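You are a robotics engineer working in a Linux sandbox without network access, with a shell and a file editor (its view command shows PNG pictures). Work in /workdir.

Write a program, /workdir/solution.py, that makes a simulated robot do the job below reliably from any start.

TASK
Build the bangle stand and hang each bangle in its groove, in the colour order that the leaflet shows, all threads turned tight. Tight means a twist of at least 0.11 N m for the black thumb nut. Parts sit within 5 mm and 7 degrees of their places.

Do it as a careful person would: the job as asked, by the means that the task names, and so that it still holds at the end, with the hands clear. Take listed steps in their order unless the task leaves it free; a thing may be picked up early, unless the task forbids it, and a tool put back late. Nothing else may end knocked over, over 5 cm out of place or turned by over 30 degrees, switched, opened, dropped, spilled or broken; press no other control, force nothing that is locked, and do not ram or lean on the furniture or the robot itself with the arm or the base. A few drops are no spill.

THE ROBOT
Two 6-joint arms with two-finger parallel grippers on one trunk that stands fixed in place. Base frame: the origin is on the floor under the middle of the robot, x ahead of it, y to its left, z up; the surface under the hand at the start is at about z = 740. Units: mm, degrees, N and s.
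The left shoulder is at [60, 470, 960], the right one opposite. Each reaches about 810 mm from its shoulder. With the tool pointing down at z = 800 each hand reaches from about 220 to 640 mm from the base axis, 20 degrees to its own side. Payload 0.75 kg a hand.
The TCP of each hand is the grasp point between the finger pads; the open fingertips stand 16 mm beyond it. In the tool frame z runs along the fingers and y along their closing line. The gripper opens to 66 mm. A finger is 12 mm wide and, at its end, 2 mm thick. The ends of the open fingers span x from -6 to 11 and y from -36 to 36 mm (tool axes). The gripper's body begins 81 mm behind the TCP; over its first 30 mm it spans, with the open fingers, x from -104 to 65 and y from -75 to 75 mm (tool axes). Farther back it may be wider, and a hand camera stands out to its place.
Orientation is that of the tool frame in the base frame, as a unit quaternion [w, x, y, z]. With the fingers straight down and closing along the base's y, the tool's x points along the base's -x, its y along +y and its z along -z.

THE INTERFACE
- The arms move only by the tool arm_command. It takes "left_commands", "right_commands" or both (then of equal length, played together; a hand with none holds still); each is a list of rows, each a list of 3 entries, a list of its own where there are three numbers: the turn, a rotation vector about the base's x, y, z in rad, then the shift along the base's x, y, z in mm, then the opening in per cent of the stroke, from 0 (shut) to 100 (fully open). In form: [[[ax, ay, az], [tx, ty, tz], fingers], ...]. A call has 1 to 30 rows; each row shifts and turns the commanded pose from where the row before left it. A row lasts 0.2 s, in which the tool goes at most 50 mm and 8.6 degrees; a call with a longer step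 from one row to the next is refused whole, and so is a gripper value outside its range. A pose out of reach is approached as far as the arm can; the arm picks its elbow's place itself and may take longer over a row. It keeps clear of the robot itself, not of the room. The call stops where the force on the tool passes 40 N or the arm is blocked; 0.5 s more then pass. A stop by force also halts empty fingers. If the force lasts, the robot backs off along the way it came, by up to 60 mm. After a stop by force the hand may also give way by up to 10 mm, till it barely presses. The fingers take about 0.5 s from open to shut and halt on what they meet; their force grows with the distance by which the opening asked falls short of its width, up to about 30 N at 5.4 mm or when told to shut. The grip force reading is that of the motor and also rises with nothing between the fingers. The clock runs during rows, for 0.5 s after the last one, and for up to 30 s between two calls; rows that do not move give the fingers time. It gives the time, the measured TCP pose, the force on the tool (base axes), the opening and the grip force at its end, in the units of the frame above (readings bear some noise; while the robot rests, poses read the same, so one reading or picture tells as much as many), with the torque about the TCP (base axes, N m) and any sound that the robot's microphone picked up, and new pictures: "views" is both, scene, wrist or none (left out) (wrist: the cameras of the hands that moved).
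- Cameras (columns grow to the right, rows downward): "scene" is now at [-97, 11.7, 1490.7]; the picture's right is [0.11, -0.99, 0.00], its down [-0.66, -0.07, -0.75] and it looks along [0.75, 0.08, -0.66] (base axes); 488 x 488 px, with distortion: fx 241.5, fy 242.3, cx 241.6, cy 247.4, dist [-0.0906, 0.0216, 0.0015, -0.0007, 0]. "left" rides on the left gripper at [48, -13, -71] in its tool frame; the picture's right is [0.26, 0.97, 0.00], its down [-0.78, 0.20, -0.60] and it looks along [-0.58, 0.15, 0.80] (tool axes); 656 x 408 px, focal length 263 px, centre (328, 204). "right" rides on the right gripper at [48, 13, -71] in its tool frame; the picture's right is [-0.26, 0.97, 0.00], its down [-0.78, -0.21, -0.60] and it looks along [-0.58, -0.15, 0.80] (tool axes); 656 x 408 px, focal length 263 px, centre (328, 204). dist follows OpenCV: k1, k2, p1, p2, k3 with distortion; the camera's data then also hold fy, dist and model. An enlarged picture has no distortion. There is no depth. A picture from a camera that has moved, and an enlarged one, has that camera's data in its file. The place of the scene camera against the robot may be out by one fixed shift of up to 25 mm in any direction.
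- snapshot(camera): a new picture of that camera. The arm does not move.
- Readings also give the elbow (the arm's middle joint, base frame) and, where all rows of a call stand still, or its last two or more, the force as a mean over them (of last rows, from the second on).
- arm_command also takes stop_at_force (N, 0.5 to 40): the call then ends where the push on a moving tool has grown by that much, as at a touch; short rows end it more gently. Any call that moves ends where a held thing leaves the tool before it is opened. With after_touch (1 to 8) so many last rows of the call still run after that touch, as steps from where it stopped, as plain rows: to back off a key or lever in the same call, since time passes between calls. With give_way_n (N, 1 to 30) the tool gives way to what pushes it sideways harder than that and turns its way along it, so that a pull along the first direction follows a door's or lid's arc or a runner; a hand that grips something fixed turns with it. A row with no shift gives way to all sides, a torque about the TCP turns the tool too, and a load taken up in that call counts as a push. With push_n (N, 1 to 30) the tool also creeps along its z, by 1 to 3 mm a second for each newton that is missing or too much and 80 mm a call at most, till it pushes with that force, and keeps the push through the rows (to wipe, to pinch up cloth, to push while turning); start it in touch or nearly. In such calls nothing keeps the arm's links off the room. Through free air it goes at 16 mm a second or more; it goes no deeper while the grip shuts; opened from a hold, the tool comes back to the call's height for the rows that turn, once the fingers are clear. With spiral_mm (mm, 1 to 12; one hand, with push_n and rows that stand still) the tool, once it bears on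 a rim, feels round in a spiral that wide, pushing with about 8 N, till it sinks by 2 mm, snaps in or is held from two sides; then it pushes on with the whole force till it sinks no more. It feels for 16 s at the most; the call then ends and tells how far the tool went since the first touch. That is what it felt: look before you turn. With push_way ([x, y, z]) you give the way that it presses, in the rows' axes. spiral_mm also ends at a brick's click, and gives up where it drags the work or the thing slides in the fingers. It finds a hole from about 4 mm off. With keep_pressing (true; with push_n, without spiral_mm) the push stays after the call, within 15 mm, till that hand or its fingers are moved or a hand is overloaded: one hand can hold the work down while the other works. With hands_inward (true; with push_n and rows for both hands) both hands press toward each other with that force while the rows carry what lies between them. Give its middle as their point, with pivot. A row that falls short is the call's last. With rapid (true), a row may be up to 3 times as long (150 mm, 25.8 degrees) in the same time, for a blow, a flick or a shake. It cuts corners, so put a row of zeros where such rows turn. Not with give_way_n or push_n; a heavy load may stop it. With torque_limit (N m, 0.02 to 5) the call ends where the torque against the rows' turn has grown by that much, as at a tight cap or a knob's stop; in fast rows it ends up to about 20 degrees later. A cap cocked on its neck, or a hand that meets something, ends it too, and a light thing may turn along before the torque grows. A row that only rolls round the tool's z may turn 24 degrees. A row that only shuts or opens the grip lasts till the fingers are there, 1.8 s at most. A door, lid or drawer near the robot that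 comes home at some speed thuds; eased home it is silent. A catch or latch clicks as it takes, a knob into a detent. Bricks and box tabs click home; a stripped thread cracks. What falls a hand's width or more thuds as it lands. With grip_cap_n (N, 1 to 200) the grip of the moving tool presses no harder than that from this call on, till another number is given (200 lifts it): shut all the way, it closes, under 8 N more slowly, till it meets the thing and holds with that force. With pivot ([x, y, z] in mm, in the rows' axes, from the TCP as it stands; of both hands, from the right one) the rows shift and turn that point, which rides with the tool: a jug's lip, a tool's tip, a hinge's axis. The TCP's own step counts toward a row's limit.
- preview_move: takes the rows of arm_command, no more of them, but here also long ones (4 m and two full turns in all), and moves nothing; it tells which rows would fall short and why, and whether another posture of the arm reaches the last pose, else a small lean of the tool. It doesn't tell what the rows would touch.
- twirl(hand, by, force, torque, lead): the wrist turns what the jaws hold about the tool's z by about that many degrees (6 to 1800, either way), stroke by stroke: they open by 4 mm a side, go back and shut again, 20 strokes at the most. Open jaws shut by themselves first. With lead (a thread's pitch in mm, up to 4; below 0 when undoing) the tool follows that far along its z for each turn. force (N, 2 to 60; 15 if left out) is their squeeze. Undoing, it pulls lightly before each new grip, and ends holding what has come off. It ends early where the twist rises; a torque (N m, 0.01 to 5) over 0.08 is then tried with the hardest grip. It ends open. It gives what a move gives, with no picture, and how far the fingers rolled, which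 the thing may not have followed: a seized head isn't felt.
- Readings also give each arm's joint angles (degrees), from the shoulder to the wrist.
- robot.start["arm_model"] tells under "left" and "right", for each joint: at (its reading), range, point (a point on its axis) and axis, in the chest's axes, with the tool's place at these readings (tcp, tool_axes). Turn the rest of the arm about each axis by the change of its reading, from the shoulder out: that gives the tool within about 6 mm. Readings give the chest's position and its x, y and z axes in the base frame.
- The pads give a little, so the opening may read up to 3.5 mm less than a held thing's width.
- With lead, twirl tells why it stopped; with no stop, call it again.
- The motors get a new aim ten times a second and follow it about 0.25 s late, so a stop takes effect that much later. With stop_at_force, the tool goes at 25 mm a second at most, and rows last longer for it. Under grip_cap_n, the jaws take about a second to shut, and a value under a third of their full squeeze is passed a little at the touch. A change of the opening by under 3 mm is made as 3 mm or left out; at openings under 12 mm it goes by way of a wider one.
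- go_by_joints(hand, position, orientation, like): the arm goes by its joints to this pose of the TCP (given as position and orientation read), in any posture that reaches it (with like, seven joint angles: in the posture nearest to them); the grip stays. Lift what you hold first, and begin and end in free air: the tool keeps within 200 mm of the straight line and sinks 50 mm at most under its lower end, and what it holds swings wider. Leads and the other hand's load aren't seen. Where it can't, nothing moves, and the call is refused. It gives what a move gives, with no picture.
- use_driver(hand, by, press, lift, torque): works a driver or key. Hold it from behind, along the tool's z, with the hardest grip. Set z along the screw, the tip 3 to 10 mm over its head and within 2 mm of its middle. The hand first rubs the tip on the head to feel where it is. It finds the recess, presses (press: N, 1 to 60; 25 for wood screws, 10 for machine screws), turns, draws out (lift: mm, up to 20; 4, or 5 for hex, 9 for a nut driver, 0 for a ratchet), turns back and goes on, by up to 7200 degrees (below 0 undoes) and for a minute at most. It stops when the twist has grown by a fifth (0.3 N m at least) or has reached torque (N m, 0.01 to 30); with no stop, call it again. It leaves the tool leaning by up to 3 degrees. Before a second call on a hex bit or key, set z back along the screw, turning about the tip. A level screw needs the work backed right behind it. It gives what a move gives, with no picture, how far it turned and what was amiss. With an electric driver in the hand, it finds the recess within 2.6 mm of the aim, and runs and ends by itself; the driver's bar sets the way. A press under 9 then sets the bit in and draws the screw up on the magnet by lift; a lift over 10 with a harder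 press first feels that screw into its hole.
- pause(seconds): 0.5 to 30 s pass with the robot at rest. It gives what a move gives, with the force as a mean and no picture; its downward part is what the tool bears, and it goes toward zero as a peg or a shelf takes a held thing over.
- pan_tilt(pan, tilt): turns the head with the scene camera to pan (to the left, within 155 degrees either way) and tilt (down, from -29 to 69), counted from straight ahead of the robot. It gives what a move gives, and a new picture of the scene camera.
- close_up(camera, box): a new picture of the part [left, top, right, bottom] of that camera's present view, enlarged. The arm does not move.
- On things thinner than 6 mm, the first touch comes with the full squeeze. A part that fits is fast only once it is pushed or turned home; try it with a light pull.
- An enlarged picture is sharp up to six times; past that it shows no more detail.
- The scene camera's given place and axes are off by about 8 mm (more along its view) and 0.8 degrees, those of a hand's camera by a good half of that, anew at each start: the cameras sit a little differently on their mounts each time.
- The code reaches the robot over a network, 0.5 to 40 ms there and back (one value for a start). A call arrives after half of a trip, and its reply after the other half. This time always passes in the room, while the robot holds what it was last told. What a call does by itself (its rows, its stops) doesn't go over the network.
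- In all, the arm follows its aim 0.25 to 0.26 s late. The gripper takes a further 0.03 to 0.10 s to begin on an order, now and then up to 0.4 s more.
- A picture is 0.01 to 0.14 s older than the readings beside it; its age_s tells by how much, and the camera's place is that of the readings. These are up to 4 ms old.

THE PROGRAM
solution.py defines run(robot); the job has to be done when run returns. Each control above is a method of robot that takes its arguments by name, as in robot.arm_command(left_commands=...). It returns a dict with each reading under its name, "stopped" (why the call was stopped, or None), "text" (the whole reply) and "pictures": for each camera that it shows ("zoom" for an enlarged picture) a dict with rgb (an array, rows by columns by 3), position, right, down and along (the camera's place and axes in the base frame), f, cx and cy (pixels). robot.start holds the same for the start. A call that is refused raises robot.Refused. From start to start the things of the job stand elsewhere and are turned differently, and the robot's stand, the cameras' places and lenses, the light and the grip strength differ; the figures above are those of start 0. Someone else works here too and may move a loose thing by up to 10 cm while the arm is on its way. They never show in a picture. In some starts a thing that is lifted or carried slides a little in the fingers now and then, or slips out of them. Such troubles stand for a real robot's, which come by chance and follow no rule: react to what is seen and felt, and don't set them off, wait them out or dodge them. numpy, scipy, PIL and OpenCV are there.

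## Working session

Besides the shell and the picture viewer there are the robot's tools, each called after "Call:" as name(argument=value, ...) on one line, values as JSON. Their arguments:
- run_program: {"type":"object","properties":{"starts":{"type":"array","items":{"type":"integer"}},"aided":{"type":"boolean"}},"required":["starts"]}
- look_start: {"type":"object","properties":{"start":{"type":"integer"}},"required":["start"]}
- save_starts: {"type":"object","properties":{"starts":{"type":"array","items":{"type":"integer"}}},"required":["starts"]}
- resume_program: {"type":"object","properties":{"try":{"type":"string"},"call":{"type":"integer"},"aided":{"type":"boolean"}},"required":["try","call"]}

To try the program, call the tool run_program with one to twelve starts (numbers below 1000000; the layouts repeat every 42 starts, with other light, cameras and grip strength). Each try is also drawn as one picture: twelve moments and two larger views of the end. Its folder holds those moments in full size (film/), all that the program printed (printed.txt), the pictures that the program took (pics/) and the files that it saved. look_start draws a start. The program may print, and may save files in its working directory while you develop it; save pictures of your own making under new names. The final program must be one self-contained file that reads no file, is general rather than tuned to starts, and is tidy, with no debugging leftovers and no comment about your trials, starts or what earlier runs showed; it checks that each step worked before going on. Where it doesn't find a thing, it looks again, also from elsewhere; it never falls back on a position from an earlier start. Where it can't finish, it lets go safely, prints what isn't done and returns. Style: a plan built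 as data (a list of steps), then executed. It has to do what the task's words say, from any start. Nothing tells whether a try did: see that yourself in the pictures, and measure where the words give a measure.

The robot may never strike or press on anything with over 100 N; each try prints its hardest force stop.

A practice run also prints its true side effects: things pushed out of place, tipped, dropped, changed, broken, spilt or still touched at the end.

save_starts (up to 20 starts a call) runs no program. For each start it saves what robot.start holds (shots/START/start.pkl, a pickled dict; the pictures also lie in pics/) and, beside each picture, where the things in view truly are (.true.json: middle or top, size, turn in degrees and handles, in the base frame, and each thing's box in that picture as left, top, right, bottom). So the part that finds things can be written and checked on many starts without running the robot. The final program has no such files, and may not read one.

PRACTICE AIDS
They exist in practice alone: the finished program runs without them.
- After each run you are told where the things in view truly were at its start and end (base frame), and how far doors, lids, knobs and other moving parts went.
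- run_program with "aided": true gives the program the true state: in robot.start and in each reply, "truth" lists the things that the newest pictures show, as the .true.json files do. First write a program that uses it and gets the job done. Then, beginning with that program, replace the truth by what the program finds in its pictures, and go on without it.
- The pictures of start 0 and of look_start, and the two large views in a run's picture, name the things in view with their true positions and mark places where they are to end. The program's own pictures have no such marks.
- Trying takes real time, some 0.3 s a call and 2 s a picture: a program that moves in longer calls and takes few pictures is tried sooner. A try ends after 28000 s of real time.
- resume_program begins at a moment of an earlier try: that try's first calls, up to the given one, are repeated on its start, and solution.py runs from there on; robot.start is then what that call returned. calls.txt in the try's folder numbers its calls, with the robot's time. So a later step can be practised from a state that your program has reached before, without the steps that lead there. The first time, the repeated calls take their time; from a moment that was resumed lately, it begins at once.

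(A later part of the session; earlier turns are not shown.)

```bash
cd /workdir; cat src/40_parts.py src/50_robot.py
```

```text
# ------------------------------------------------------------------- parts

TABLE, TRAY_FLOOR, FOOT_TOP, WALL_Y = 740.0, 748.0, 764.0, -610.0
FINGERTIP, PAD_X = 16.0, 2.7


def hsv(colour):
    return np.moveaxis(cv2.cvtColor(colour.astype(np.float32), cv2.COLOR_RGB2HSV), -1, 0)


def paint(hue, width, least, most=1.01, darkest=30):
    """The test for a colour: its hue within a width, and its saturation within bounds."""
    def material(colour):
        own, saturation, value = hsv(colour)
        return (np.abs(wrap(own - hue)) < width) & (saturation > least) & (saturation < most) & (value > darkest)
    return material


def is_black(colour):
    return colour.max(-1) < 80


def is_dark(colour):
    return colour.max(-1) < 125


def is_white(colour):
    return (colour.min(-1) > 100) & (colour.min(-1) > 0.9 * colour.max(-1))


def is_steel(colour):
    return colour[..., 0] - colour[..., 2] < 0.14 * colour.max(-1)


is_wood, is_velvet = paint(31, 17, 0.22, 0.68), paint(262, 26, 0.09, 0.32)
is_cream = paint(45, 32, 0.04, 0.26, 75)
BANGLE_PAINT = {"red": paint(1, 11, 0.45), "orange": paint(24, 11, 0.66), "yellow": paint(49, 11, 0.62),
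                "green": paint(115, 28, 0.33), "teal": paint(179, 20, 0.33), "blue": paint(224, 18, 0.38),
                "purple": paint(275, 22, 0.35), "pink": paint(333, 15, 0.25), "white": is_white, "black": is_black}


def finger(side, width, reach):
    """The last stretch of a finger, in the tool's frame."""
    inner = side * width / 2
    return Block((-2.35 - 0.32 * reach, 7.75 + 0.2 * reach, inner + side * 0.083 * reach,
                  inner + side * (1.6 + 0.435 * reach), FINGERTIP - reach),
                 (-2.35, 7.75, inner, inner + side * 1.6, FINGERTIP), reach / 16, open_ends=[0])


@lru_cache(maxsize=None)
def fingers(width):
    roots = [Block((-24, 28, side * (width / 2 + 4), side * (width / 2 + 28), -81),
                   (-18, 25, side * (width / 2 + 3), side * (width / 2 + 22), -24)) for side in (-1, 1)]
    return Shape(Skin([finger(side, width, 56) for side in (-1, 1)] + roots, is_black))


# The rest of a hand: the fingers' rail, the wrist, the motor and the camera.
PALM = {hand: Shape(Skin([box(36, 152, -88, -62), box(68, 50, -200, -85, x=-4), box(71, 44, -128, -86, x=-70.5),
                          box(51, 28, -86, -60, x=40.5, y=13 * side)], is_black)) for hand, side in SIDE.items()}
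ARM_LINK = Shape(Skin([Tube(32, -20, 300, step=8)], is_black))

HAND_POINTS = {hand: np.vstack([palm.points[::8], fingers(66).corners]) for hand, palm in PALM.items()}
DECK = np.array([187.0, 842.0])     # the x and z of the edge of the robot's own deck, as the motors read them

# Fixtures. A tray's frame is the middle of its floor, x away from the robot.
TRAY_HALF = np.array([130.5, 110.5])
TRAY = Shape(hull=[box(*2 * TRAY_HALF, -8, 0)])
POST_HOLDER = Shape(Skin([box(32, 190, 0, 24, x=102)], is_black))
POST_SLOTS = [shift(102, y, 2) for y in (-68, 0, 68)]
FULL_HOLDER = Shape(*POST_HOLDER.skins, Skin([box(16, 16, 24, 58, x=102, y=y, open_ends=[1]) for y in (-68, 0, 68)],
                                             is_wood, WOOD_HUE))
RACK = Shape(hull=[box(40, 200, 0, 16, x=x) for x in (11, -81)])
RACK_SLOTS = [shift(x, y, 29) for x in (11, -81) for y in range(-84, 85, 42)]
SIGN_HOLDER = Shape(Skin([box(22, 82, 0, 12, x=102, y=-62)], is_wood, WOOD_HUE))
SIGN_SLOTS = [shift(102, -62, 2)]
LEAFLET = Shape(hull=[Block((0, 150, -220, 220, 0), (76, 78, -220, 220, 297))])

# The foot's frame: the middle of its top face, x from the sign's slot toward the tall post's hole.
HOLE_X = {"short": -64.0, "middling": 16.0, "tall": 96.0}
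SLOT_X, HOLE_DEPTH, SLOT_DEPTH = -105.0, 18.0, 9.0
FOOT_HALF = np.array([120.0, 80.0])
FOOT_LIPS = np.vstack([hole_lips([x, 0, -1.2], 16.4) for x in HOLE_X.values()])
FOOT, FOOT_FACE = (Shape(Skin([box(*2 * FOOT_HALF, -21, 0, 4.0, open_ends=unseen)], is_wood, WOOD_HUE,
                              lambda eye: FOOT_LIPS)) for unseen in ([], [0]))

POST_LENGTH = {"short": 102.0, "middling": 152.0, "tall": 202.0}
TENON, STUD, HUB, THREAD = 30.0, 14.0, 32.0, 6.0
ROLL_HALF = {"long": 105.0, "short": 67.0}
INNER, OUTER = 43.0, 81.0
HUB_LIPS = np.vstack([hole_lips([0, 0, side * 14.8], 10.4, 2.0) for side in (1, -1)])
BANGLE_RADIUS, BANGLE_BORE, GROOVE_RADIUS = 29.75, 25.0, 12.5

# What there is to know of a kind of part. lift is how far it has to rise out of its holder. gates are the heights
# over its place at which it enters something, and stop is the one at which pushing ends. flip turns it into the
# other pose that looks most like its own. A round part has an axis.
Kind = namedtuple("Kind", "shape grasps symmetries rests lift gates stop flip axis", defaults=((), 0.0, None, None))

# A grasp: the tool's pose in the part's frame once it is held, what the gripper then reads, how wide it opens
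# around the part, and a lean that the tool may have while taking it.
Grasp = namedtuple("Grasp", "cost pose width opening lean", defaults=(IDENTITY,))


def pinch(point, yaw, tilt, depth):
    """The tool's pose whose fingertips reach this deep past a point."""
    return tool_pose(point, yaw, tilt) @ shift(-PAD_X, 0, depth - FINGERTIP)


def rest(height, period, step, **turns):
    return shift(z=height) @ turned(**turns), np.arange(0, period, step)


def post_kind(length):
    """The frame is the middle of the lower end. Above the shoulder come the tenon and the stud.

    Grasps from which the hand's camera sees it end on cost more.
    """
    shoulder = length - STUD - TENON
    shape = Shape(Skin([box(16, 16, 0, shoulder), box(10, 10, shoulder, shoulder + TENON - 1.2, 2.0)], is_wood, WOOD_HUE),
                  Skin([Tube(3, length - STUD, length - 0.8, step=1.0, rims=())], is_steel, -WOOD_HUE))
    grasps = [Grasp(1.5 * (10 <= tilt <= 30), pinch([0, 0, shoulder - 10], 0, tilt, 5), 15.0, 30)
              for tilt in range(-70, 71, 10)]
    return Kind(shape, grasps, [turned(z=yaw) for yaw in range(0, 360, 90)],
                [rest(0, 90, 15), rest(8, 360, 5, x=90)], 40, [HOLE_DEPTH])


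def roll_kind(half):
    """The frame is the middle of the hub, y along the roll and z along the hub's hole."""
    bounds = [HUB / 2] + [y + side * 10.5 for y in (INNER, OUTER) if y < half for side in (-1, 1)] + [half - 3.5, half]
    radii = [15, GROOVE_RADIUS] * (len(bounds) // 2 - 1) + [15, 11]
    velvet = [Tube(radius, *sorted([side * start, side * end]), axis=1, rims=[side] * (end > half - 4))
              for radius, start, end in zip(radii, bounds, bounds[1:]) for side in (-1, 1)]
    hub = box(HUB, HUB, -HUB / 2, HUB / 2, 2.0)
    shape = Shape(Skin([hub], is_wood, WOOD_HUE, lambda eye: HUB_LIPS[HUB_LIPS[:, 2] * unit(eye)[2] > 6]),
                  Skin(velvet, is_velvet, rim=paint(305, 68, 0.05, 0.3, 15)), hull=[hub, Tube(15, -half, half, axis=1)])
    grasps = [Grasp(cost, pinch([0, 0, height], 90, tilt, 6), 31.2, opening)
              for tilt in range(-50, 51, 5) for cost, height, opening in ((0, 3, 46), (1.5, 10, 40))]
    grasps += [Grasp(6, turned(y=roll) @ pinch([0, y, 0], 90, tilt, 5), 29.0, 42)
               for y in (-25, 25) for roll in range(-90, 91, 15) for tilt in (-20, 0, 20)]
    return Kind(shape, grasps, [turned(y=over, z=yaw) for over in (0, 180) for yaw in (0, 180)],
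                [rest(HUB / 2, 180, 5)], 55, [TENON + STUD, TENON], flip=turned(y=90))


def nut_kind():
    """The frame is the middle of the knurled head, z away from the collar."""
    out = Tube(3.1, 0, 1).spokes(1.2)
    mouths = [edge_rows(3.1 * out + z * EZ, np.cross(EZ, out), -out, LIP) for z in (5, -9)]
    shape = Shape(Skin([Tube(10.8, -5, 5, step=1.5), Tube(7.5, -9, -5, step=1.5)], is_black, DARK_HUE,
                       lambda eye: mouths[int(eye[2] < 0)][:len(out) * (abs(unit(eye)[2]) > 0.4)]))
    grasps = [Grasp(cost, pinch([0, 0, height], 0, tilt, 4), 20.4, opening)
              for tilt in range(-140, 141, 5) for cost, height, opening in ((0, 0, 33), (1.5, 2, 28), (4, 5, 28))]
    faces = [shift(z=-2) @ turned(x=x) @ pinch([0, 0, 0], 0, 0, 3) for x in (-90, 90)]
    grasps += [Grasp(4, pose, 13.2, 25) for pose in faces]
    grasps += [Grasp(6, pose, 13.2, 28, turn_about(PAD_X * EX, rad(lean) * EZ)) for pose in faces for lean in (-14, 14)]
    return Kind(shape, grasps, [turned(z=yaw) for yaw in range(0, 360, 8)],
                [rest(9, 1, 1), rest(10.8, 360, 15, x=90), rest(5, 1, 1, x=180)], 45, [STUD - 3], THREAD,
                shift(z=-2) @ turned(x=180) @ shift(z=2), EZ)


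def sign_kind():
    """The frame is the middle of the lower edge, with the print toward -x."""
    grasps = [Grasp((lean / 8) ** 2, pinch([0, 0, 39], yaw, tilt, 5), 3.0, 22,
                    turn_about([0, 0, FINGERTIP - 5], rad(lean) * EX))
              for yaw in (-90, 90) for tilt in range(-45, 46, 15) for lean in range(-24, 25, 4)]
    return Kind(Shape(Skin([box(4, 66, 0, 44, 2.0)], is_cream, stroke=2.5)), grasps, [IDENTITY],
                [rest(0, 180, 6), rest(2, 180, 6, y=90)], 30, [SLOT_DEPTH])


def bangle_kind(material):
    """The frame is the middle of the ring, y along its axis. It is held by its faces, or lying flat by its wall."""
    wall = (BANGLE_RADIUS + BANGLE_BORE) / 2
    grasps = [Grasp(0, pinch([0, 0, wall], 0, 0, 4.5), 11.2, 25)]
    grasps += [Grasp(2, turned(x=90) @ pinch([0, wall, 2], 0, tilt, 3), 4.0, 18) for tilt in (-50, -40, 40, 50)]
    ring = Tube(BANGLE_RADIUS, -6, 6, BANGLE_BORE, axis=1)
    return Kind(Shape(Skin([ring], material, DARK_HUE if material is is_black else None)), grasps,
                [turned(y=roll) @ turned(z=yaw) for roll in range(0, 360, 8) for yaw in (0, 180)],
                [rest(BANGLE_RADIUS, 180, 10), rest(6, 1, 1, x=90)], 45, axis=EY)


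def foot_kind():
    """It is too heavy to carry about. It is slid, pinched between an end face and the nearest hole."""
    grasps = [Grasp(cost + (tilt / 40) ** 2, pinch([x, 0, 0], yaw, tilt, 7 - abs(tilt) / 20), width, width + 13)
              for x, width, cost in ((-96.1, 46.8, 0), (112.1, 14.8, 0.5))
              for yaw in (-90, 90) for tilt in range(-30, 31, 15)]
    return Kind(FOOT, grasps, [IDENTITY], [], 0)


def likest(kind, pose, wanted):
    """Of the poses in which a part looks as it does in this one, the nearest to the one wanted."""
    pose = max((pose @ symmetry for symmetry in kind.symmetries), key=lambda twin: (twin * wanted)[:3, :3].sum())
    return pose if kind.axis is None else pose @ frame(rot(kind.axis * (kind.axis @ rotvec(inv(pose) @ wanted))))


KINDS = {"foot": foot_kind(), "sign": sign_kind(), "nut": nut_kind(),
         **{f"{size} post": post_kind(length) for size, length in POST_LENGTH.items()},
         **{f"{size} roll": roll_kind(half) for size, half in ROLL_HALF.items()},
         **{f"{colour} bangle": bangle_kind(material) for colour, material in BANGLE_PAINT.items()}}

# The leaflet. Each tier has a post, a roll, and bangles in the grooves from the viewer's left to right.
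GROOVES = (OUTER, INNER, -INNER, -OUTER)
TIERS = {"low": ("short", "long", ("red", "orange", "yellow", "green")),
         "middle": ("middling", "long", ("teal", "blue", "purple", "pink")),
         "top": ("tall", "short", (None, "white", "black", None))}

# A place takes a kind of part, at an offset from the part in another place.
Place = namedtuple("Place", "part parent offset")
PLACES = {
    "sign": Place("sign", "foot", shift(SLOT_X, 0, -SLOT_DEPTH)),
    **{f"{post} post": Place(f"{post} post", "foot", shift(HOLE_X[post], 0, -HOLE_DEPTH))
       for post, _, _ in TIERS.values()},
    **{f"{tier} roll": Place(f"{roll} roll", f"{post} post", shift(z=POST_LENGTH[post] - STUD - TENON + HUB / 2))
       for tier, (post, roll, _) in TIERS.items()},
    **{f"{tier} nut": Place("nut", f"{tier} roll", shift(z=TENON + STUD - HUB / 2 - 1)) for tier in reversed(TIERS)},
    **{f"{colour} bangle": Place(f"{colour} bangle", f"{tier} roll", shift(0, y, GROOVE_RADIUS - BANGLE_BORE))
       for distance in (INNER, OUTER) for tier, (_, _, colours) in TIERS.items()
       for colour, y in zip(colours, GROOVES) if colour and abs(y) == distance},
}
HOVER = 20.0     # how far a part waits before the place where it goes in or on


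def on_foot(name):
    """The pose of a place in the foot's frame."""
    return IDENTITY if name == "foot" else on_foot(PLACES[name].parent) @ PLACES[name].offset


def way_in(name):
    """In a place's own frame, where the part's way ends while it is held, and where that way begins."""
    place = PLACES[name]
    kind = KINDS[place.part]
    if kind.gates:
        return kind.stop * EZ, (kind.gates[0] + HOVER) * EZ
    groove, end = place.offset[1, 3], KINDS[PLACES[place.parent].part].shape.corners[:, 1].max()
    centred = (BANGLE_BORE - GROOVE_RADIUS + 1.5) * EZ
    return centred, centred + (np.sign(groove) * (end + HOVER + 2) - groove) * EY


# --------------------------------------------------------- arms and cameras

STICK = rad([0.27, 0.62, 0.3, 0.15, 0.12, 0.3])      # the lag that it takes to move each joint
SAG = rad([0, -0.18, -0.07, -0.8, -1.2, 0])          # the lag that each N m of gravity adds
STIFFNESS = np.array([43, 280, 230, 50, 42, 10.4])   # N m per rad
FULL_OPENING, FULL_GRIP = 66.0, 200.0


def limited(info, noise):
    """The information that is left of a measurement once noise of this covariance is added."""
    return info @ np.linalg.inv(np.eye(len(info)) + noise @ info)


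def window(camera, pose, points, margin):
    """The box of a camera's plain picture that holds these points, in the picture's own proportions."""
    local = put(inv(pose), points)
    flat = local[:, :2] / np.maximum(local[:, 2:], 1)
    k1, k2 = camera.get("dist", (0, 0))[:2]
    r2 = np.minimum((flat ** 2).sum(1, keepdims=True), 2)
    pixels = camera["f"] * flat * (1 + k1 * r2 + k2 * r2 ** 2) + [camera["cx"], camera["cy"]]
    size = np.array(camera["rgb"].shape[1::-1], float)
    low, high = np.clip(pixels.min(0), 0, size), np.clip(pixels.max(0), 0, size)
    pad = 2 * margin * camera["f"] / max(np.median(local[:, 2]), 30)
    half = size / 2 * np.clip(((high - low + pad) / size).max(), 1 / 6, 1)
    middle = np.clip((low + high) / 2, half, size - half)
    return [float(v) for v in np.clip(np.r_[middle - half, middle + half], 0, np.tile(size, 2))]


class Head:
    """The scene camera. It stays still and fixes the frame in which all places are told."""

    def __init__(self, robot):
        self.robot, self.camera = robot, robot.start["pictures"]["scene"]
        self.pose, self.white = camera_pose(self.camera), white_point(self.camera["rgb"])

    def look(self, points, margin=25.0):
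        reply = self.robot.close_up(camera="scene", box=window(self.camera, self.pose, points, margin))
        return View(reply["pictures"]["zoom"], self.pose, self.white)


class Arm:
    """One arm with its camera. Poses are true ones: the readings, corrected by what the camera has shown.

    Motions are queued by line, follow and jaws, and run by go.
    """

    def __init__(self, robot, hand, arms):
        self.robot, self.hand, self.arms = robot, hand, arms
        self.error, self.error_cov, self.sights = NO_ERROR.copy(), np.diag(ERROR_SD ** 2), []
        self.camera = robot.start["pictures"][hand]
        self.white = white_point(self.camera["rgb"])
        self.opening, self.squeeze, self.lean, self.rows = FULL_OPENING, FULL_GRIP, np.zeros(6), []
        self.load, self.held, self.grasp = None, None, None
        self.goal, self.failures = IDENTITY, []
        self.read(robot.start)
        self.mount = frame((inv(self.reading) @ camera_pose(self.camera))[:3, :3], [47.8, 12.8 * SIDE[hand], -70.7])
        self.command = self.sent = self.aim(self.q, 0)

    def read(self, reply):
        w, x, y, z = reply[self.hand + "_orientation"]
        self.q = self.end = rad(np.delete(reply[self.hand + "_joint angles"], 2))
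        told = frame(Rotation.from_quat([x, y, z, w]).as_matrix(), reply[self.hand + "_position"])
        self.reading = frame(blend(told, links(self.hand, self.q)[-1], 0.5)[:3, :3], told[:3, 3])
        self.width, self.moment = reply[self.hand + "_width"], np.array(reply[self.hand + "_moment"])

    def corrected(self, q, reading):
        return self.links_at(q)[-1] @ inv(links(self.hand, q)[-1]) @ reading

    def links_at(self, q):
        return true_links(self.hand, q, self.error)

    @property
    def pose(self):
        return self.corrected(self.q, self.reading)

    @property
    def shoulder(self):
        return SHOULDER[self.hand] + self.error[6:9]

    def true_mount(self):
        return self.mount @ frame(rot(self.error[19:22]), self.error[22:25])

    def bodies(self, q=None, width=None):
        """The fingers, palm, forearm and upper arm as (shape, pose) pairs: now, or at other joint angles."""
        frames = self.links_at(self.q if q is None else q)
        tool = self.pose if q is None else frames[-1]
        return [(fingers(round(width or self.width)), tool), (PALM[self.hand], tool),
                (ARM_LINK, frames[2]), (ARM_LINK, frames[1])]

    def joints_for(self, pose):
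        """The readings at which the tool truly is at this pose; None if it cannot get there."""
        reading = frame(pose[:3, :3], pose[:3, 3] - self.error[6:9] - 25 * unit(pose[:3, 3] - self.shoulder))
        for _ in range(4):
            q = solve_joints(self.hand, reading)
            if q is None:
                return None
            reading = reading @ inv(self.links_at(q)[-1]) @ pose
        return solve_joints(self.hand, reading)

    def allows(self, q, spare=0.0):
        """Whether joint angles are within their range by some degrees, and keep the hand off the robot's deck."""
        if q is None or (q < JOINT_RANGE[:, 0] + rad(spare)).any() or (q > JOINT_RANGE[:, 1] - rad(spare)).any():
            return False
        return (put(links(self.hand, q)[-1], HAND_POINTS[self.hand])[:, ::2] - DECK).max(1).min() > 3 * spare

    def deck_edge(self):
        """The true x of the deck's edge, between the arms."""
        q = solve_joints(self.hand, tool_pose([240, 0, 860]))
        return DECK[0] + (self.links_at(q)[-1] - links(self.hand, q)[-1])[0, 3]

    def slopes(self, q, point):
        """The twist at a point for a unit turn of each joint."""
        axes, origins = joint_axes(self.hand, self.links_at(q))
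        return np.c_[axes, np.cross(axes, point - origins)].T

    # The camera

    def look(self, points=None, margin=15.0):
        if points is None:
            picture = self.robot.snapshot(camera=self.hand)["pictures"][self.hand]
        else:
            area = window(self.camera, self.pose @ self.true_mount(), points, margin)
            picture = self.robot.close_up(camera=self.hand, box=area)["pictures"]["zoom"]
        view = View(picture, self.pose @ self.true_mount(), self.white)
        view.cover(fingers(round(self.width)), self.pose, 2.0)
        return view

    def sight_fingers(self):
        """Learn how the camera sits on the hand from views of the fingertips against a light ground."""
        for opening in (FULL_OPENING, 26):
            width = self.jaws(opening).go().width
            self.fit_fingers(self.look(put(self.pose, [[3, -width / 2, 12], [3, width / 2, 12]]), 16), width)
        self.jaws(FULL_OPENING).go()

    def fit_fingers(self, view, width):
        view.pose, view.blind[:] = self.true_mount(), 0
        tips = Shape(Skin([finger(side, width, 18) for side in (-1, 1)], is_dark, DARK_HUE))
        starts = [shift(*depth * unit(tips.middle - view.eye)) for depth in (-6, 0, 6)]
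        starts = [shift(*put(slide_onto(tips, start, view, 90), tips.middle) - tips.middle) for start in starts]
        guesses = [Guess(tips, start, spread(0.5, 5), view.eye).fit([view], (), (8, 5, 3, 2, 1)) for start in starts]
        guess = max(guesses, key=lambda guess: guess.share)
        if guess.share > 0.7:
            self.sights.append((None, None, inv(guess.pose) @ view.pose, limited(guess.info, spread(0.15, 0.15))))
            self.calibrate()

    def camera_slopes(self, q, reading):
        """The camera's pose (in the tool's frame, if q is None) and its twist for a unit of each error."""
        if q is None:
            camera = self.true_mount()
            return camera, np.c_[np.zeros((6, 19)), np.kron(np.eye(2), camera[:3, :3])]
        camera, frames = self.corrected(q, reading) @ self.true_mount(), self.links_at(q)
        joints = self.slopes(q, camera[:3, 3]).T
        base = np.c_[np.eye(3), np.cross(np.eye(3), camera[:3, 3] - frames[0][:3, 3])]
        slides = [np.r_[0, 0, 0, way] for way in (EX, EY, EZ, frames[1][:3, 2], frames[2][:3, 2], frames[4][:3, 2])]
        sags = joints[1:] * gravity_torque(self.hand, q)[1:, None]
        return camera, np.vstack([joints, slides[:3], base[:2], slides[3:], sags,
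                                  np.kron(np.eye(2), camera[:3, :3].T)]).T

    def sight(self, shape, pose, others=()):
        """Learn the arm's errors from a view of a shape whose pose is known. Returns whether it was seen."""
        noise, (_, slopes) = spread(0.06, 0.35), self.camera_slopes(self.q, self.reading)
        prior = slopes @ self.error_cov @ slopes.T + noise
        doubt = self.camera["f"] * np.sqrt(np.trace(prior[:3, :3]) + np.trace(prior[3:, 3:]) / 200 ** 2)
        view = self.look() if doubt > 6 else self.look(put(pose, shape.corners), 20)
        starts = [pose]
        if doubt > 6:
            way = unit(put(pose, shape.middle) - view.eye)
            starts = (slide_onto(shape, shift(*depth * way) @ turn_about(view.eye, rad(roll) * way) @ pose, view,
                                 min(90, 2.5 * doubt)) for depth, roll in product((0, -20, 20), (0, -4, 4)))
        reaches = (24, 12, 6, 4, 3) if doubt > 6 else (14, 7, 4, 3)
        guess = best_fit((Guess(shape, start, 2 * prior, view.eye).fit([view], others, reaches) for start in starts), 0.95)
        if guess.count < 60 or guess.share < 0.82:
            return False
        motion = pose @ inv(guess.pose)
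        turn = np.kron(np.eye(2), motion[:3, :3])
        self.sights.append((self.q, self.reading, motion @ view.pose, limited(turn @ guess.info @ turn.T, noise)))
        self.calibrate()
        return True

    def calibrate(self):
        for _ in range(3):
            total, push = np.diag(ERROR_SD ** -2), -self.error / ERROR_SD ** 2
            for q, reading, measured, info in self.sights:
                camera, slopes = self.camera_slopes(q, reading)
                miss = twist(measured @ inv(camera), camera[:3, 3])
                weight = info / max(1.0, np.sqrt(abs(miss @ info @ miss) / 16))
                total, push = total + slopes.T @ weight @ slopes, push + slopes.T @ weight @ miss
            self.error = self.error + np.linalg.solve(total, push)
        self.error_cov = np.linalg.inv(total)

    # Motion

    def aim(self, q, lean):
        """The command that brings the soft joints to rest at q, each pulled the way that lean says."""
        return links(self.hand, q + SAG * gravity_torque(self.hand, q) + STICK * lean)[-1]

    def towards(self, command, rapid=False):
        """Queue the rows that take the command there."""
        start, (distance, angle) = self.command, apart(self.command, command)
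        parts = int(max(distance / 49, angle / 8.5) / (3 if rapid else 1)) + 1
        for part in range(1, parts + 1):
            pose = blend(start, command, part / parts)
            self.rows.append([rotvec(pose @ inv(self.command)).tolist(), (pose - self.command)[:3, 3].tolist(),
                              100 * self.opening / FULL_OPENING])
            self.command = pose
        return self

    def follow(self, path, rapid=False):
        for q in path:
            self.lean = np.clip((q - self.end) / rad(0.12), -1, 1)
            self.end = q
            self.towards(self.aim(q, self.lean), rapid)
        return self

    def line(self, pose, step=20.0):
        """Queue a straight line; where it leaves the arm's reach, the joints turn evenly instead."""
        here = self.links_at(self.end)[-1]
        distance, angle = apart(here, pose)
        count = int(max(distance / step, angle / min(6.5, step / 2))) + 1
        path = [self.joints_for(blend(here, pose, i / count)) for i in range(1, count + 1)]
        if not self.allows(path[-1]):
            self.cancel()
            raise Trouble(f"the {self.hand} arm cannot reach {pose[:3, 3].round()}")
        if not all(self.allows(q) for q in path) or np.abs(np.diff([self.end] + path, axis=0)).max() > rad(25):
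            path = np.linspace(self.end, path[-1], count + 1)[1:]
        return self.follow(path)

    def wait(self):
        return self.towards(self.command)

    def jaws(self, opening):
        self.opening = float(np.clip(opening, 0, FULL_OPENING))
        return self.wait()

    def go(self, free=True, **options):
        """Run the queue, and read both arms: an idle one creeps.

        After a move through free air, the joints' lag tells where the command really is.
        """
        before, rows, self.rows = self.q, self.rows, []
        for start in range(0, len(rows), 30):
            reply = self.robot.arm_command(**{self.hand + "_commands": rows[start:start + 30]}, **options)
            for arm in self.arms:
                arm.read(reply)
            if reply["stopped"]:
                self.command = self.sent = self.reading
                raise Stopped(f"the {self.hand} arm was stopped: {reply['stopped']}")
            if "out of reach" in reply["text"]:
                self.command = self.sent = self.aim(self.q, 0)
                raise Trouble(f"the {self.hand} arm fell short of where it was sent")
        aimed = solve_joints(self.hand, self.command)
        if free and aimed is not None:
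            lag = aimed - self.q - SAG * gravity_torque(self.hand, self.q)
            sliding = (np.abs(self.lean) == 1) & (np.abs(self.q - before) > rad(0.15))
            expected = np.where(sliding, STICK * self.lean, np.clip(lag, -STICK, STICK))
            self.command = links(self.hand, aimed - 0.6 * (lag - expected))[-1]
        self.sent, self.lean = self.command, np.zeros(6)
        if self.load and not self.holds():
            raise Trouble(f"the {self.load.name} has slipped out of the {self.hand} hand")
        return self

    def holds(self):
        return self.opening == 0 and self.width > 0.3 * self.grasp.width

    def cancel(self):
        self.rows, self.command, self.end = [], self.sent, self.q

    def relax(self):
        """Queue the command under which the arm rests where it is."""
        return self.towards(self.aim(self.q, 0))

    def push(self, pose, force, point):
        """Go to a pose, or press toward it with this force at a point."""
        q = self.joints_for(pose)
        if q is not None:
            strain = self.slopes(q, point)[3:].T @ force / 1000 / STIFFNESS
            self.towards(self.aim(q + strain, np.clip((q - self.q) / rad(0.12), -1, 1))).go(free=False)

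    def settle(self, pose, point=None, within=0.8, turn_within=0.8, tries=6, weights=(1, 1, 1), free=True):
        """Nudge the sticking joints till a point that rides with the tool is where it is at this pose."""
        local, extra = np.zeros(3) if point is None else put(inv(pose), point), np.zeros(6)
        scale = np.r_[np.full(3, 1 / rad(turn_within)), 1.5 * np.array(weights) / within]
        for attempt in range(tries + 1):
            here = self.pose
            miss = twist(pose @ inv(here), put(here, local))
            good = norm(miss[3:] * weights) < within and deg(norm(miss[:3])) < turn_within
            if good or attempt == tries:
                return good
            change, before = fewest_joints(self.slopes(self.q, put(here, local)) * scale[:, None], miss * scale), self.q
            self.lean = np.sign(change)
            self.towards(self.aim(self.q + change + extra * (extra * change > 0), self.lean)).go(free)
            extra = (np.abs(self.q - before) < rad(0.05)) * (extra + np.clip(change, -rad(0.12), rad(0.12)))

    def grip(self, force=FULL_GRIP):
        """Shut the jaws, and tell how wide they stay."""
        options = {} if force == self.squeeze else {"grip_cap_n": force}
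        self.squeeze = force
        return self.jaws(0).go(free=False, **options).width


def fewest_joints(slopes, miss):
    """The change of the joints that makes up for a miss; each joint that moves adds some scatter of its own."""
    options = []
    for choice in range(1, 64):
        used, change = (choice >> np.arange(6)) & 1 == 1, np.zeros(6)
        part = slopes[:, used]
        change[used] = np.linalg.solve(part.T @ part + np.eye(used.sum()) / rad(3) ** 2, part.T @ miss)
        options.append((norm(slopes @ change - miss) ** 2 + norm(part * rad(0.1)) ** 2, change))
    return min(options, key=first)[1]
```

```bash
cd /workdir; cat src/55_planning.py; cat dev/trial.py; cat dev/rp.py
```

```text
# ---------------------------------------------------------------- planning

ROOMY = 45.0             # a gap that needs no further thought
LONGEST_REACH = 602.0    # from the shoulder to the wrist
STANDOFF = 45.0          # how far the tool stays back along its fingers before and after a grasp
PARK = {"left": tool_pose([290, 440, 1060]), "right": tool_pose([290, -430, 1060])}


class Space:
    """What an arm has to keep clear of: things as (shape, pose) pairs, the table and the side wall."""

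    def __init__(self, things):
        self.points = np.vstack([put(pose, shape.points) for shape, pose in things]).T.copy()
        self.broad = [(shape, inv(pose)) for shape, pose in things if shape.radius > 130]

    def gap(self, shape, pose, room=True):
        corners = put(pose, shape.corners)
        low, high = corners.min(0), corners.max(0)
        close = self.points.T[((self.points > low[:, None] - ROOMY) & (self.points < high[:, None] + ROOMY)).all(0)]
        gaps = [other.gap(put(back, corners)) for other, back in self.broad] + [low[2] - TABLE, low[1] - WALL_Y] * room
        return min([shape.gap(put(inv(pose), close)) if len(close) else ROOMY, ROOMY, *gaps])


def moving_bodies(arm, q):
    bodies = arm.bodies(q, max(arm.width, arm.opening))[:3]
    return bodies + ([(arm.load.shape, bodies[0][1] @ arm.held)] if arm.load else [])


def raised(arm, q, back, height):
    """The joints with the tool drawn back, and it and its load lifted to a height; nearer in, if that needs it."""
    tool = arm.links_at(q)[-1]
    lowest = min(put(pose, shape.corners)[:, 2].min() for shape, pose in moving_bodies(arm, q)) - back * tool[2, 2]
    tool = shift(z=max(0, height - lowest)) @ tool @ shift(z=-back)
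    inward = unit((arm.shoulder - put(tool, -HAND * EZ)) * [1, 1, 0])
    options = (arm.joints_for(shift(*pull * inward) @ tool) for pull in range(0, 150, 10))
    return next((option for option in options if arm.allows(option)), q)


def paced(arm, vias):
    """Joint angles for each row of a move through vias, gathering and losing speed at its ends."""
    fine = np.vstack([np.linspace(a, b, 10, endpoint=False) for a, b in zip(vias, vias[1:])] + [vias[-1]])
    poses = [links(arm.hand, q)[-1] for q in fine]
    rows = np.cumsum([0] + [max(np.divide(apart(a, b), (44, 7.6))) for a, b in zip(poses, poses[1:])])
    steps = np.arange(int(rows[-1]) + 3)
    speeds = np.minimum(1, np.minimum((steps + 1) / 2.5, (len(steps) - steps) / 4))
    return np.array([np.interp(np.cumsum(speeds) / speeds.sum() * rows[-1], rows, angles) for angles in fine.T]).T


def detours(arm):
    """Joint angles to pass through: none, those of the arm's parking place, then some all over its side of the table."""
    yield []
    yield [arm.joints_for(PARK[arm.hand])]
    for x, y, z in product((260, 400), (120, 300), (980, 1120)):
        point = np.array([x, y * SIDE[arm.hand], z])
        q = arm.joints_for(tool_pose(point, yaw_of(point - arm.shoulder), 20))
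        if arm.allows(q):
            yield [q]


def route(space, arm, end, margin):
    """A path to some joint angles that keeps a margin from everything, or as much of it as its ends allow; or None."""
    ends = [(np.array([space.gap(*body) for body in moving_bodies(arm, q)]), arm.links_at(q)[-1]) for q in (arm.q, end)]

    def shortfall(path, worst_allowed):
        worst, samples = 0.0, np.vstack([path, (path + np.vstack([arm.q, path[:-1]])) / 2])
        for q in samples[np.argsort(np.arange(len(samples)) % 5, kind="stable")]:
            if not arm.allows(q, -2):
                return np.inf
            bodies = moving_bodies(arm, q)
            needs = np.min([gaps - 2 + 0.2 * apart(bodies[0][1], pose)[0] for gaps, pose in ends], axis=0)
            worst = max(worst, (np.minimum(needs, margin) - [space.gap(*body) for body in bodies]).max())
            if worst >= worst_allowed:
                break
        return worst

    best = (0.6 * margin, None)
    for number, detour in enumerate(detours(arm)):
        for back, height in product((0, 60), (820, 880, 935, 985, 1040)):
            if best[0] <= 0 or number > 1 and best[1] is not None:
                return best[1]
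            path = paced(arm, [arm.q, raised(arm, arm.q, back, height), *detour, raised(arm, end, back, height), end])
            best = min(best, (shortfall(path, best[0]), path), key=first)
    return best[1]


def reach_cost(arm, wrists):
    reach = norm(wrists - arm.shoulder, axis=-1)
    return np.where(reach < LONGEST_REACH, (np.maximum(reach - 540, 0) / 32) ** 2, np.inf)


def strain(arm, tools, tilt=0.0):
    """A rough cost of tool poses: for a long reach, a slant other than the one wanted, and being like a failed one."""
    slant = deg(np.arccos(np.clip(-tools[..., 2, 2], -1, 1)))
    cost = reach_cost(arm, tools[..., :3, 3] - HAND * tools[..., :3, 2]) + ((slant - tilt) / 40) ** 2
    for pose in arm.failures:
        close = norm(tools[..., :3, 3] - pose[:3, 3], axis=-1) < 70
        cost += 1.5 * close * np.exp(3 * ((tools[..., :3, :3] * pose[:3, :3]).sum((-2, -1)) - 3))
    return cost


def tightness(space, arm, tools, opening):
    """The cost of passing through tool poses, for what comes near the arm; infinite if it cannot be done."""
    cost = 0.0
    for shape, enough in ((PALM[arm.hand], 20), (fingers(opening), 7)):
        gap = enough
        for tool in tools:
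            gap = min(gap, space.gap(shape, tool))
            if gap < enough / 25:
                return np.inf
        cost += 0.8 * (enough / gap - 1)
    joints = [arm.joints_for(tool) for tool in tools[:3]]
    if not all(arm.allows(q, 4) and space.gap(*arm.bodies(q)[2]) > 15 for q in joints):
        return np.inf
    if np.ptp(joints, axis=0).max() > rad(60):
        return np.inf
    return cost + 0.5 * (np.abs(joints)[:, [3, 5]].max() / rad(150)) ** 4


class Visit:
    """The ways in which an arm can hold a part at one pose, by grasp and symmetry.

    way is the shift that takes the part from there into free air.
    """

    def __init__(self, space, arm, pose, way, symmetries, grasps, taking=False, tilt=0.0):
        self.space, self.arm, self.way, self.symmetries, self.grasps = space, arm, way, symmetries, grasps
        holds = np.array([grasp.pose @ grasp.lean if taking else grasp.pose for grasp in grasps])
        self.tools = pose @ np.array(symmetries)[None] @ holds[:, None]
        self.cost = np.max([strain(arm, tools, tilt) for tools in
                            (self.tools, shift(*way) @ self.tools, self.tools @ shift(z=-STANDOFF))], axis=0)
        self.cost += np.array([grasp.cost * taking for grasp in grasps])[:, None]
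        self.examined = np.zeros(self.cost.shape, bool)

    def examine(self, grasp, symmetry):
        tool = self.tools[grasp, symmetry]
        tools = [tool, shift(*self.way) @ tool, tool @ shift(z=-STANDOFF), tool @ shift(z=-STANDOFF / 2)]
        tools += [shift(*share * self.way) @ tool for share in np.linspace(0, 1, int(norm(self.way) / 25) + 2)[1:-1]]
        self.cost[grasp, symmetry] += tightness(self.space, self.arm, tools, self.grasps[grasp].opening)
        self.examined[grasp, symmetry] = True


Choice = namedtuple("Choice", "cost arm grasp symmetries")
NO_CHOICE = Choice(np.inf, None, None, None)


def choose(*visits, effort=4000):
    """The cheapest grasp that serves all these visits of one arm, with the symmetry for each."""
    for count in range(effort + 1):
        surcharge = np.inf if count == effort else 0.015 * count
        costs = [visit.cost + np.where(visit.examined, 0, surcharge) for visit in visits]
        totals = sum(cost.min(1) for cost in costs)
        grasp = totals.argmin()
        if totals[grasp] == np.inf:
            return NO_CHOICE
        best = [(visit, cost[grasp].argmin()) for visit, cost in zip(visits, costs)]
        unknown = [(visit, index) for visit, index in best if not visit.examined[grasp, index]]
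        if not unknown:
            return Choice(totals[grasp], visits[0].arm, visits[0].grasps[grasp],
                          [visit.symmetries[index] for visit, index in best])
        unknown[0][0].examine(grasp, unknown[0][1])
"dev: runs the plan with logging"
import sys,os,time,pickle,traceback;sys.path.insert(0,'/workdir/dev')
os.environ['OMP_NUM_THREADS']=os.environ['OPENBLAS_NUM_THREADS']='1'
import lib
from lib import *
from rec import Rec
cv2.setNumThreads(1)
S={'rb':None,'n':0,'step':'','matches':[]}
def say(*a): print(f"  {S['rb'].calls():4d}",*a,flush=True)
def r1(v): return np.round(np.asarray(v,float),1).tolist()
def name_of(shape): return next((n for n,k in KINDS.items() if k.shape is shape),None) or next((n for n in('FOOT_FACE','FULL_HOLDER','TRAY','POST_HOLDER','RACK','SIGN_HOLDER','LEAFLET') if getattr(lib,n) is shape),'?')
def wrapm(cls,name):
    def deco(f):
        old=getattr(cls,name);setattr(cls,name,lambda *a,**k:f(old,*a,**k))
    return deco
@wrapm(View,'__init__')
def _(old,self,p,pose,white): old(self,p,pose,white);self.call=S['rb'].calls();self.meta=({k:p[k] for k in('f','cx','cy')},white)
@wrapm(lib,'match')
def _(old,guesses,views,others=(),reaches=(12,6,3,2)):
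    d=old(guesses,views,others,reaches);S['last']=guesses[0].all=(guesses,views,others,d)
    S['matches'].append((S['step'],next(n for n in (sys._getframe(i).f_code.co_name for i in range(2,9)) if n not in('fit','<listcomp>','_','<lambda>','<genexpr>','best_fit','best_with')),[(name_of(g.shape),g.start,g.doubt,g.about,g.pose,g.share,g.count) for g in guesses],[(v.call,v.meta,v.pose,v.slack,np.packbits(v.blind[::4,::4])) for v in views],[(name_of(s),p) for s,p in others if name_of(s)!='?'],reaches,d))
    return d
def overlay(tag):
    guesses,views,others,d=S['last'];ims=[]
    for v,m in zip(views,d):
        items=[(g.shape,m@g.pose) for g in guesses];ims.append(cv2.resize(draw(v,items,others=[(s,m@p) for s,p in others]),None,fx=408/v.size[1],fy=408/v.size[1],interpolation=cv2.INTER_AREA))
    cv2.imwrite(f"o{S['rb'].calls():04d}_{tag}.jpg",np.hstack(ims),[1,88])
@wrapm(Bench,'measure')
def _(old,self,arm,part,pose,name,doubt):
    g,d=old(self,arm,part,pose,name,doubt);G,_,_,D=S['last']=g.all;T=self.target(name);rel=inv(T)@likest(part.kind,g.pose,T)
    say('measure',[(round(float(x.share),2),int(x.count)) for x in G],'chg',r1(apart(g.pose,pose)),'at',r1(rel[:3,3]),r1(deg(rotvec(rel))),'drift',[r1(norm(put(m,g.about)-g.about)) for m in D],'par',r1(apart(G[1].pose,G[1].start)));overlay(name.replace(' ','_'));return g,d
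@wrapm(Bench,'sight_part')
def _(old,self,arm,part):
    P=part.pose;seen=old(self,arm,part);G,V,O,D=S['last'];g=Guess(part.shape,seen,EXACT).fit(V,O,(2,))
    say('sight_part',r1(put(seen,part.shape.middle)-put(P,part.shape.middle)),r1(apart(seen,P)[1]),round(g.share,2),g.count);overlay('take');return seen
@wrapm(Bench,'find')
def _(old,self,part,cam,c,reach):
    r=old(self,part,cam,c,reach);say('find',part.name,r1(c),r and (r1(part.pose[:3,3]),r1(part.pose[2,:3])));return r
@wrapm(Bench,'identify')
def _(old,self,part,view,spot,reach,starts=()):
    r=old(self,part,view,spot,reach,starts);say('  identify',part.name,r1(spot),round(r[0],2));return r
@wrapm(Bench,'locate_foot')
def _(old,self,expected=None):
    P=self.foot.pose;old(self,expected);g=S['last'][0][0]
    if self.foot.pose is not P or g.share<.6: say('foot',r1(self.foot.pose[:2,3]),r1(yaw_of(self.foot.pose[:3,0])),round(g.share,2),'vs expected',r1(apart(self.foot.pose,P if expected is None else expected)))
@wrapm(Arm,'sight')
def _(old,self,*a):
    P=self.pose;ok=old(self,*a);g=S['last'][0][0];res=[]
    for q,rd,m,i in self.sights:
        c,_=self.camera_slopes(q,rd);res.append(r1(apart(m,c)))
    say('sight',self.hand,ok,round(g.share,2),g.count,'chg',r1(apart(P,self.pose)),'res',res if len(res)==8 else res[-1:]);return ok
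@wrapm(Arm,'settle')
def _(old,self,pose,point=None,**k):
    c=S['rb'].calls();local=np.zeros(3) if point is None else put(inv(pose),point);m0=twist(pose@inv(self.pose),put(self.pose,local))
    ok=old(self,pose,point,**k);m=twist(pose@inv(self.pose),put(self.pose,local))
    if S['rb'].calls()>c: say('settle',r1(-m0[3:]),'->',r1(-m[3:]),r1(deg(norm(m[:3]))),'n',S['rb'].calls()-c,'' if ok else 'NO')
    return ok
@wrapm(Arm,'go')
def _(old,self,free=True,**o):
    r=old(self,free,**o)
    if o.get('rapid') and not free: say('stroke w',self.width,'Mz',self.moment[2],'off',r1((self.pose-self.links_at(S['end']) [-1])[:3,3]))
    return r
@wrapm(lib,'stroke')
def _(old,arm,tools,**o):
    c=len(S['rb'].log);r=old(arm,tools,**o);say('stroke',len(tools),round(float(r[0]),2),bool(r[1]),[x[2].get('stopped')[:70] for x in S['rb'].log[c:] if x[2].get('stopped') and 'torque' not in x[2]['stopped']]);return r
@wrapm(Arm,'follow')
def _(old,self,path,rapid=False): S['end']=path[-1];return old(self,path,rapid)
@wrapm(Arm,'grip')
def _(old,self,*a): w=old(self,*a);say('grip',w);return w
@wrapm(Bench,'travel')
def _(old,self,arm,pose,*a):
    t=time.process_time();old(self,arm,pose,*a);say('travel',arm.hand,r1(pose[:3,3]),'tilt',round(angle_between(pose[:3,2],-EZ)),'q',deg(arm.q).round().astype(int).tolist(),'off',r1((arm.pose-pose)[:3,3]))
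@wrapm(lib,'slide_foot')
def _(old,bench,arm,grasp,path):
    say('slide',arm.hand,r1(grasp.pose[:3,3]),'to',r1(path[-1][:2,3]),r1(yaw_of(path[-1][:3,0])),len(path));old(bench,arm,grasp,path)
@wrapm(lib,'turning_range')
def _(old,bench,nut): r=old(bench,nut);say('turning',r[0].hand,r[1],r1(r[2][[0,-1]]));return r
def picture(b,tag):
    v=b.head.look(np.vstack([square(p[:3,3],140) for s,p in b.fixtures if s is TRAY]),0);cv2.imwrite(f'{tag}.jpg',draw(v,[t for t in b.things() if t[0] is not RACK],sc=2.5))
def find_mark(start,marks):
    import re
    best=[]
    for m in marks:
        txt=open('/workdir/runs/'+m.split('/')[0]+('/log.txt' if int(m[:3])>36 else '/printed.txt')).read();i=int(m.split('_')[-1][:-4])
        best.append((abs(int(re.search(r'== %d .*sim (\d+)'%(i+1),txt).group(1))-start['t']),m))
    print(sorted(best));assert min(best)[0]<2;return min(best)[1]
def trial(steps=None,mark=None,attempts=5,budget=4500):
    def run(robot):
        rb=S['rb']=Rec(robot);t0=time.time();lib.ATTEMPTS=attempts
        first_step=0;out=sys.stdout;sys.stdout=open('log.txt','w')
        if robot.start['t']<1: b=Bench(rb)
        else:
            path=find_mark(robot.start,mark);b=rb.load(path);first_step=int(path.split('_')[-1][:-4])+1;print('resumed',path)
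            for a in b.arms: a.arms=b.arms;a.goal=getattr(a,'goal',IDENTITY);a.failures=[]
        try:
            for i,st in enumerate(PLAN+[HANDS_AWAY]):
                if i<first_step or steps and not steps(i,st): continue
                S['step']=st.title;t=next((r['t'] for _,_,r in rb.log[::-1] if 't' in r),0);print(f'== {i} {st.title} (call {rb.calls()}, sim {t:.0f}, real {time.time()-t0:.0f}, cpu {time.process_time():.0f})',flush=True)
                ok=carry_out(b,st,robot.Refused)
                if st.action is survey and ok: picture(b,'survey')
                if not ok:
                    print('GAVE UP');S['bad']=S.get('bad',0)+1
                    if S['bad']>2 or not(i==6 or i>=13): break
                    with suppress(Trouble): recover(b);rest_hands(b)
                if time.time()-t0>budget: print('OUT OF TIME');break
                rb.mark(str(i),b)
        except Exception: traceback.print_exc(file=sys.stdout)
        finally: rb.save();pickle.dump(S['matches'],open('matches.pkl','wb'))
        print('real',round(time.time()-t0),flush=True);sys.stdout=out
        L=open('log.txt').read().split('\n');print('\n'.join([l[:130] for l in L if l[:1] not in(' ','=','')][-8:]))
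    return run
"dev: replay of the matches of a real run"
import sys,pickle;sys.path.insert(0,'/workdir/dev')
import lib
from lib import *
from io_ import *
class Run:
    def __init__(s,name):
        s.dir='/workdir/runs/'+name;s.L=loadrun(s.dir);s.M=pickle.load(open(s.dir+'/matches.pkl','rb'))
        s.base=min([v[0] for m in s.M for v in m[3]] or [0]);s.base=0 if s.base<len(s.L) and s.base<10 else s.find_base()
    def find_base(s):
        import re
        return int(re.search(r'\(call (\d+)',open(s.dir+('/log.txt' if int(s.dir.split('runs/')[1][:3])>36 else '/printed.txt')).read()).group(1))
    def pic(s,call):
        return rgb(dict(next(iter(s.L[call-s.base][2]['pictures'].values()))))
    def cam(s,call): return s.L[call-s.base][1]['camera']
    def view(s,v):
        call,(meta,white),pose,slack,blind=v;V=View(s.pic(call),pose,white);V.slack=slack;V.call=call;V.cam=s.cam(call)
        h,w=V.blind[::4,::4].shape;V.blind=cv2.resize(np.unpackbits(blind)[:h*w].reshape(h,w),tuple(V.size),interpolation=cv2.INTER_NEAREST);return V
    def shape(s,n): return KINDS[n].shape if n in KINDS else getattr(lib,n)
    def get(s,i):
        step,who,G,V,O,reaches,d=s.M[i]
        return [Guess(s.shape(g[0]),g[1],g[2],g[3]) for g in G],[s.view(v) for v in V],[(s.shape(n),p) for n,p in O],reaches
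    def where(s,name=None,who=None,call=None,cam=None):
        return [i for i,m in enumerate(s.M) if (name is None or m[2][0][0].endswith(name)) and (who is None or m[1] in who.split()) and (call is None or call in [v[0] for v in m[3]]) and (cam is None or s.cam(m[3][0][0]) in cam)]
    def truth(s,call,name):
        for n,k,r in s.L[call-s.base::-1]:
            t=r.get('truth');t=t.get('things',t) if isinstance(t,dict) else t
            f=[x for x in t or [] if name in x['name']]
            if f: return f
    def mark(s,i):
        from rec import Rec
        class R: start={};Refused=Exception
        rb=Rec(R());return rb.load(s.dir.split('runs/')[1]+f'/mark_{i}.pkl')
def show(G,V,O,D=None,H=408):
    return np.hstack([cv2.resize(draw(v,[(g.shape,m@g.pose) for g in G],others=[(s,m@p) for s,p in O]),None,fx=H/v.size[1],fy=H/v.size[1],interpolation=cv2.INTER_AREA) for v,m in zip(V,D or [IDENTITY]*len(V))])
def found(G,v,O,reach,D=IDENTITY,sc=1,only=None):
    im=cv2.resize(np.clip(v.image,0,255).astype(np.uint8)[...,::-1],None,fx=sc,fy=sc,interpolation=cv2.INTER_CUBIC)
    for n,p,k,f,nn,o in traces(G,v,D,O,reach):
        if only is not None and n!=only: continue
        for a,b,kk in zip(v.project(put(D@G[n].pose,p)),f,k):
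            a,b=(tuple(np.round(((x+.5)*sc-.5)*8).astype(int)) for x in (a,b));c=[(0,0,255),(255,0,0),(0,255,0)][kk];cv2.line(im,a,b,c,1,cv2.LINE_AA,3);cv2.circle(im,b,10,c,-1,cv2.LINE_AA,3)
    return im
```

```bash
cd /workdir; awk '/^== 8 /,/^== 9 /' runs/041_start228/log.txt | cut -c1-190 | head -70; ls runs/041_start228 | grep middling
```

```text
== 8 put the middling post in its place (call 270, sim 221, real 403, cpu 32)
   271 travel left [515.3, 260.5, 893.7] tilt 39 q [32, 12, 119, -51, 21, 72] off [-4.5, 1.3, -4.0]
   272 sight_part [1.2, -0.6, -1.0] 1.7 0.71 111
   275 settle [-0.4, 0.1, -1.7] -> [1.1, -0.6, 0.0] 0.4 n 2 
   277 grip 14.8
   280 travel left [375.7, -121.8, 892.2] tilt 40 q [62, 40, 70, 8, 28, -10] off [1.6, -2.4, 7.1]
   284 measure [(0.72, 177), (0.99, 392)] chg [0.6, 3.0] at [-1.6, 4.4, 45.0] [3.8, 0.4, -0.5] drift [1.1, 0.4, 0.6] par [0.2, 0.0]
   288 settle [2.5, -1.3, 7.1] -> [0.8, 1.2, -1.7] 0.6 n 3 NO
   291 measure [(0.72, 175), (0.98, 416)] chg [0.7, 0.6] at [-1.0, -0.2, 19.5] [0.5, -0.6, -0.1] drift [0.6, 0.4, 0.6] par [0.1, 0.0]
   297 settle [0.9, 0.5, -0.0] -> [1.1, -0.0, 1.2] 1.7 n 6 NO
   301 settle [1.1, -0.0, 7.7] -> [0.9, -0.0, 1.4] 1.6 n 4 NO
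   306 measure [(0.71, 149), (0.98, 416)] chg [5.4, 3.2] at [-1.0, 0.0, 12.1] [-1.9, -0.3, 0.1] drift [0.5, 0.4, 0.6] par [0.1, 0.0]
   311 measure [(0.67, 141), (0.97, 407)] chg [4.1, 2.5] at [-1.0, 0.0, 11.9] [-2.9, 0.1, 0.0] drift [0.4, 0.4, 0.6] par [0.1, 0.0]
   316 measure [(0.66, 139), (0.96, 401)] chg [3.8, 2.3] at [-1.1, -0.2, 12.8] [-0.3, -0.4, -0.4] drift [0.7, 0.4, 0.6] par [0.1, 0.0]
   321 measure [(0.67, 133), (0.96, 405)] chg [3.2, 1.7] at [-1.1, -0.0, 10.7] [-1.6, -0.7, -0.2] drift [0.7, 0.4, 0.5] par [0.2, 0.0]
   326 measure [(0.64, 137), (0.95, 394)] chg [3.3, 1.9] at [-0.9, -0.1, 10.6] [-0.6, 0.2, -0.3] drift [0.7, 0.5, 0.6] par [0.1, 0.0]
Trying to put the middling post in its place: the middling post does not go home
   330 measure [(0.63, 132), (0.95, 396)] chg [0.5, 0.1] at [-1.0, -0.2, 11.0] [-0.6, 0.3, -0.3] drift [0.5, 0.4, 0.5] par [0.1, 0.0]
   335 measure [(0.67, 135), (0.96, 385)] chg [6.5, 4.0] at [-0.9, 0.2, 11.2] [-2.8, -0.0, 0.0] drift [0.8, 0.5, 0.5] par [0.2, 0.0]
Trying to put the middling post in its place: the left arm cannot reach [ 376. -125.  852.]
   339 measure [(0.62, 133), (0.96, 385)] chg [0.9, 0.1] at [-0.9, 0.2, 12.1] [-2.9, -0.1, 0.0] drift [0.8, 0.5, 0.5] par [0.1, 0.0]
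Trying to put the middling post in its place: the left arm cannot reach [ 376. -125.  851.]
   343 measure [(0.6, 130), (0.96, 383)] chg [0.2, 0.0] at [-0.8, 0.2, 12.3] [-2.9, -0.1, 0.0] drift [0.8, 0.4, 0.5] par [0.0, 0.0]
Trying to put the middling post in its place: the left arm cannot reach [ 376. -125.  851.]
   347 measure [(0.66, 135), (0.96, 386)] chg [0.5, 0.1] at [-0.8, 0.2, 12.8] [-2.8, -0.1, 0.0] drift [0.8, 0.5, 0.6] par [0.0, 0.0]
Trying to put the middling post in its place: the left arm cannot reach [ 376. -125.  851.]
GAVE UP
real 510
o0284_middling_post.jpg
o0291_middling_post.jpg
o0306_middling_post.jpg
o0311_middling_post.jpg
o0316_middling_post.jpg
o0321_middling_post.jpg
o0326_middling_post.jpg
o0330_middling_post.jpg
o0335_middling_post.jpg
o0339_middling_post.jpg
o0343_middling_post.jpg
o0347_middling_post.jpg
```

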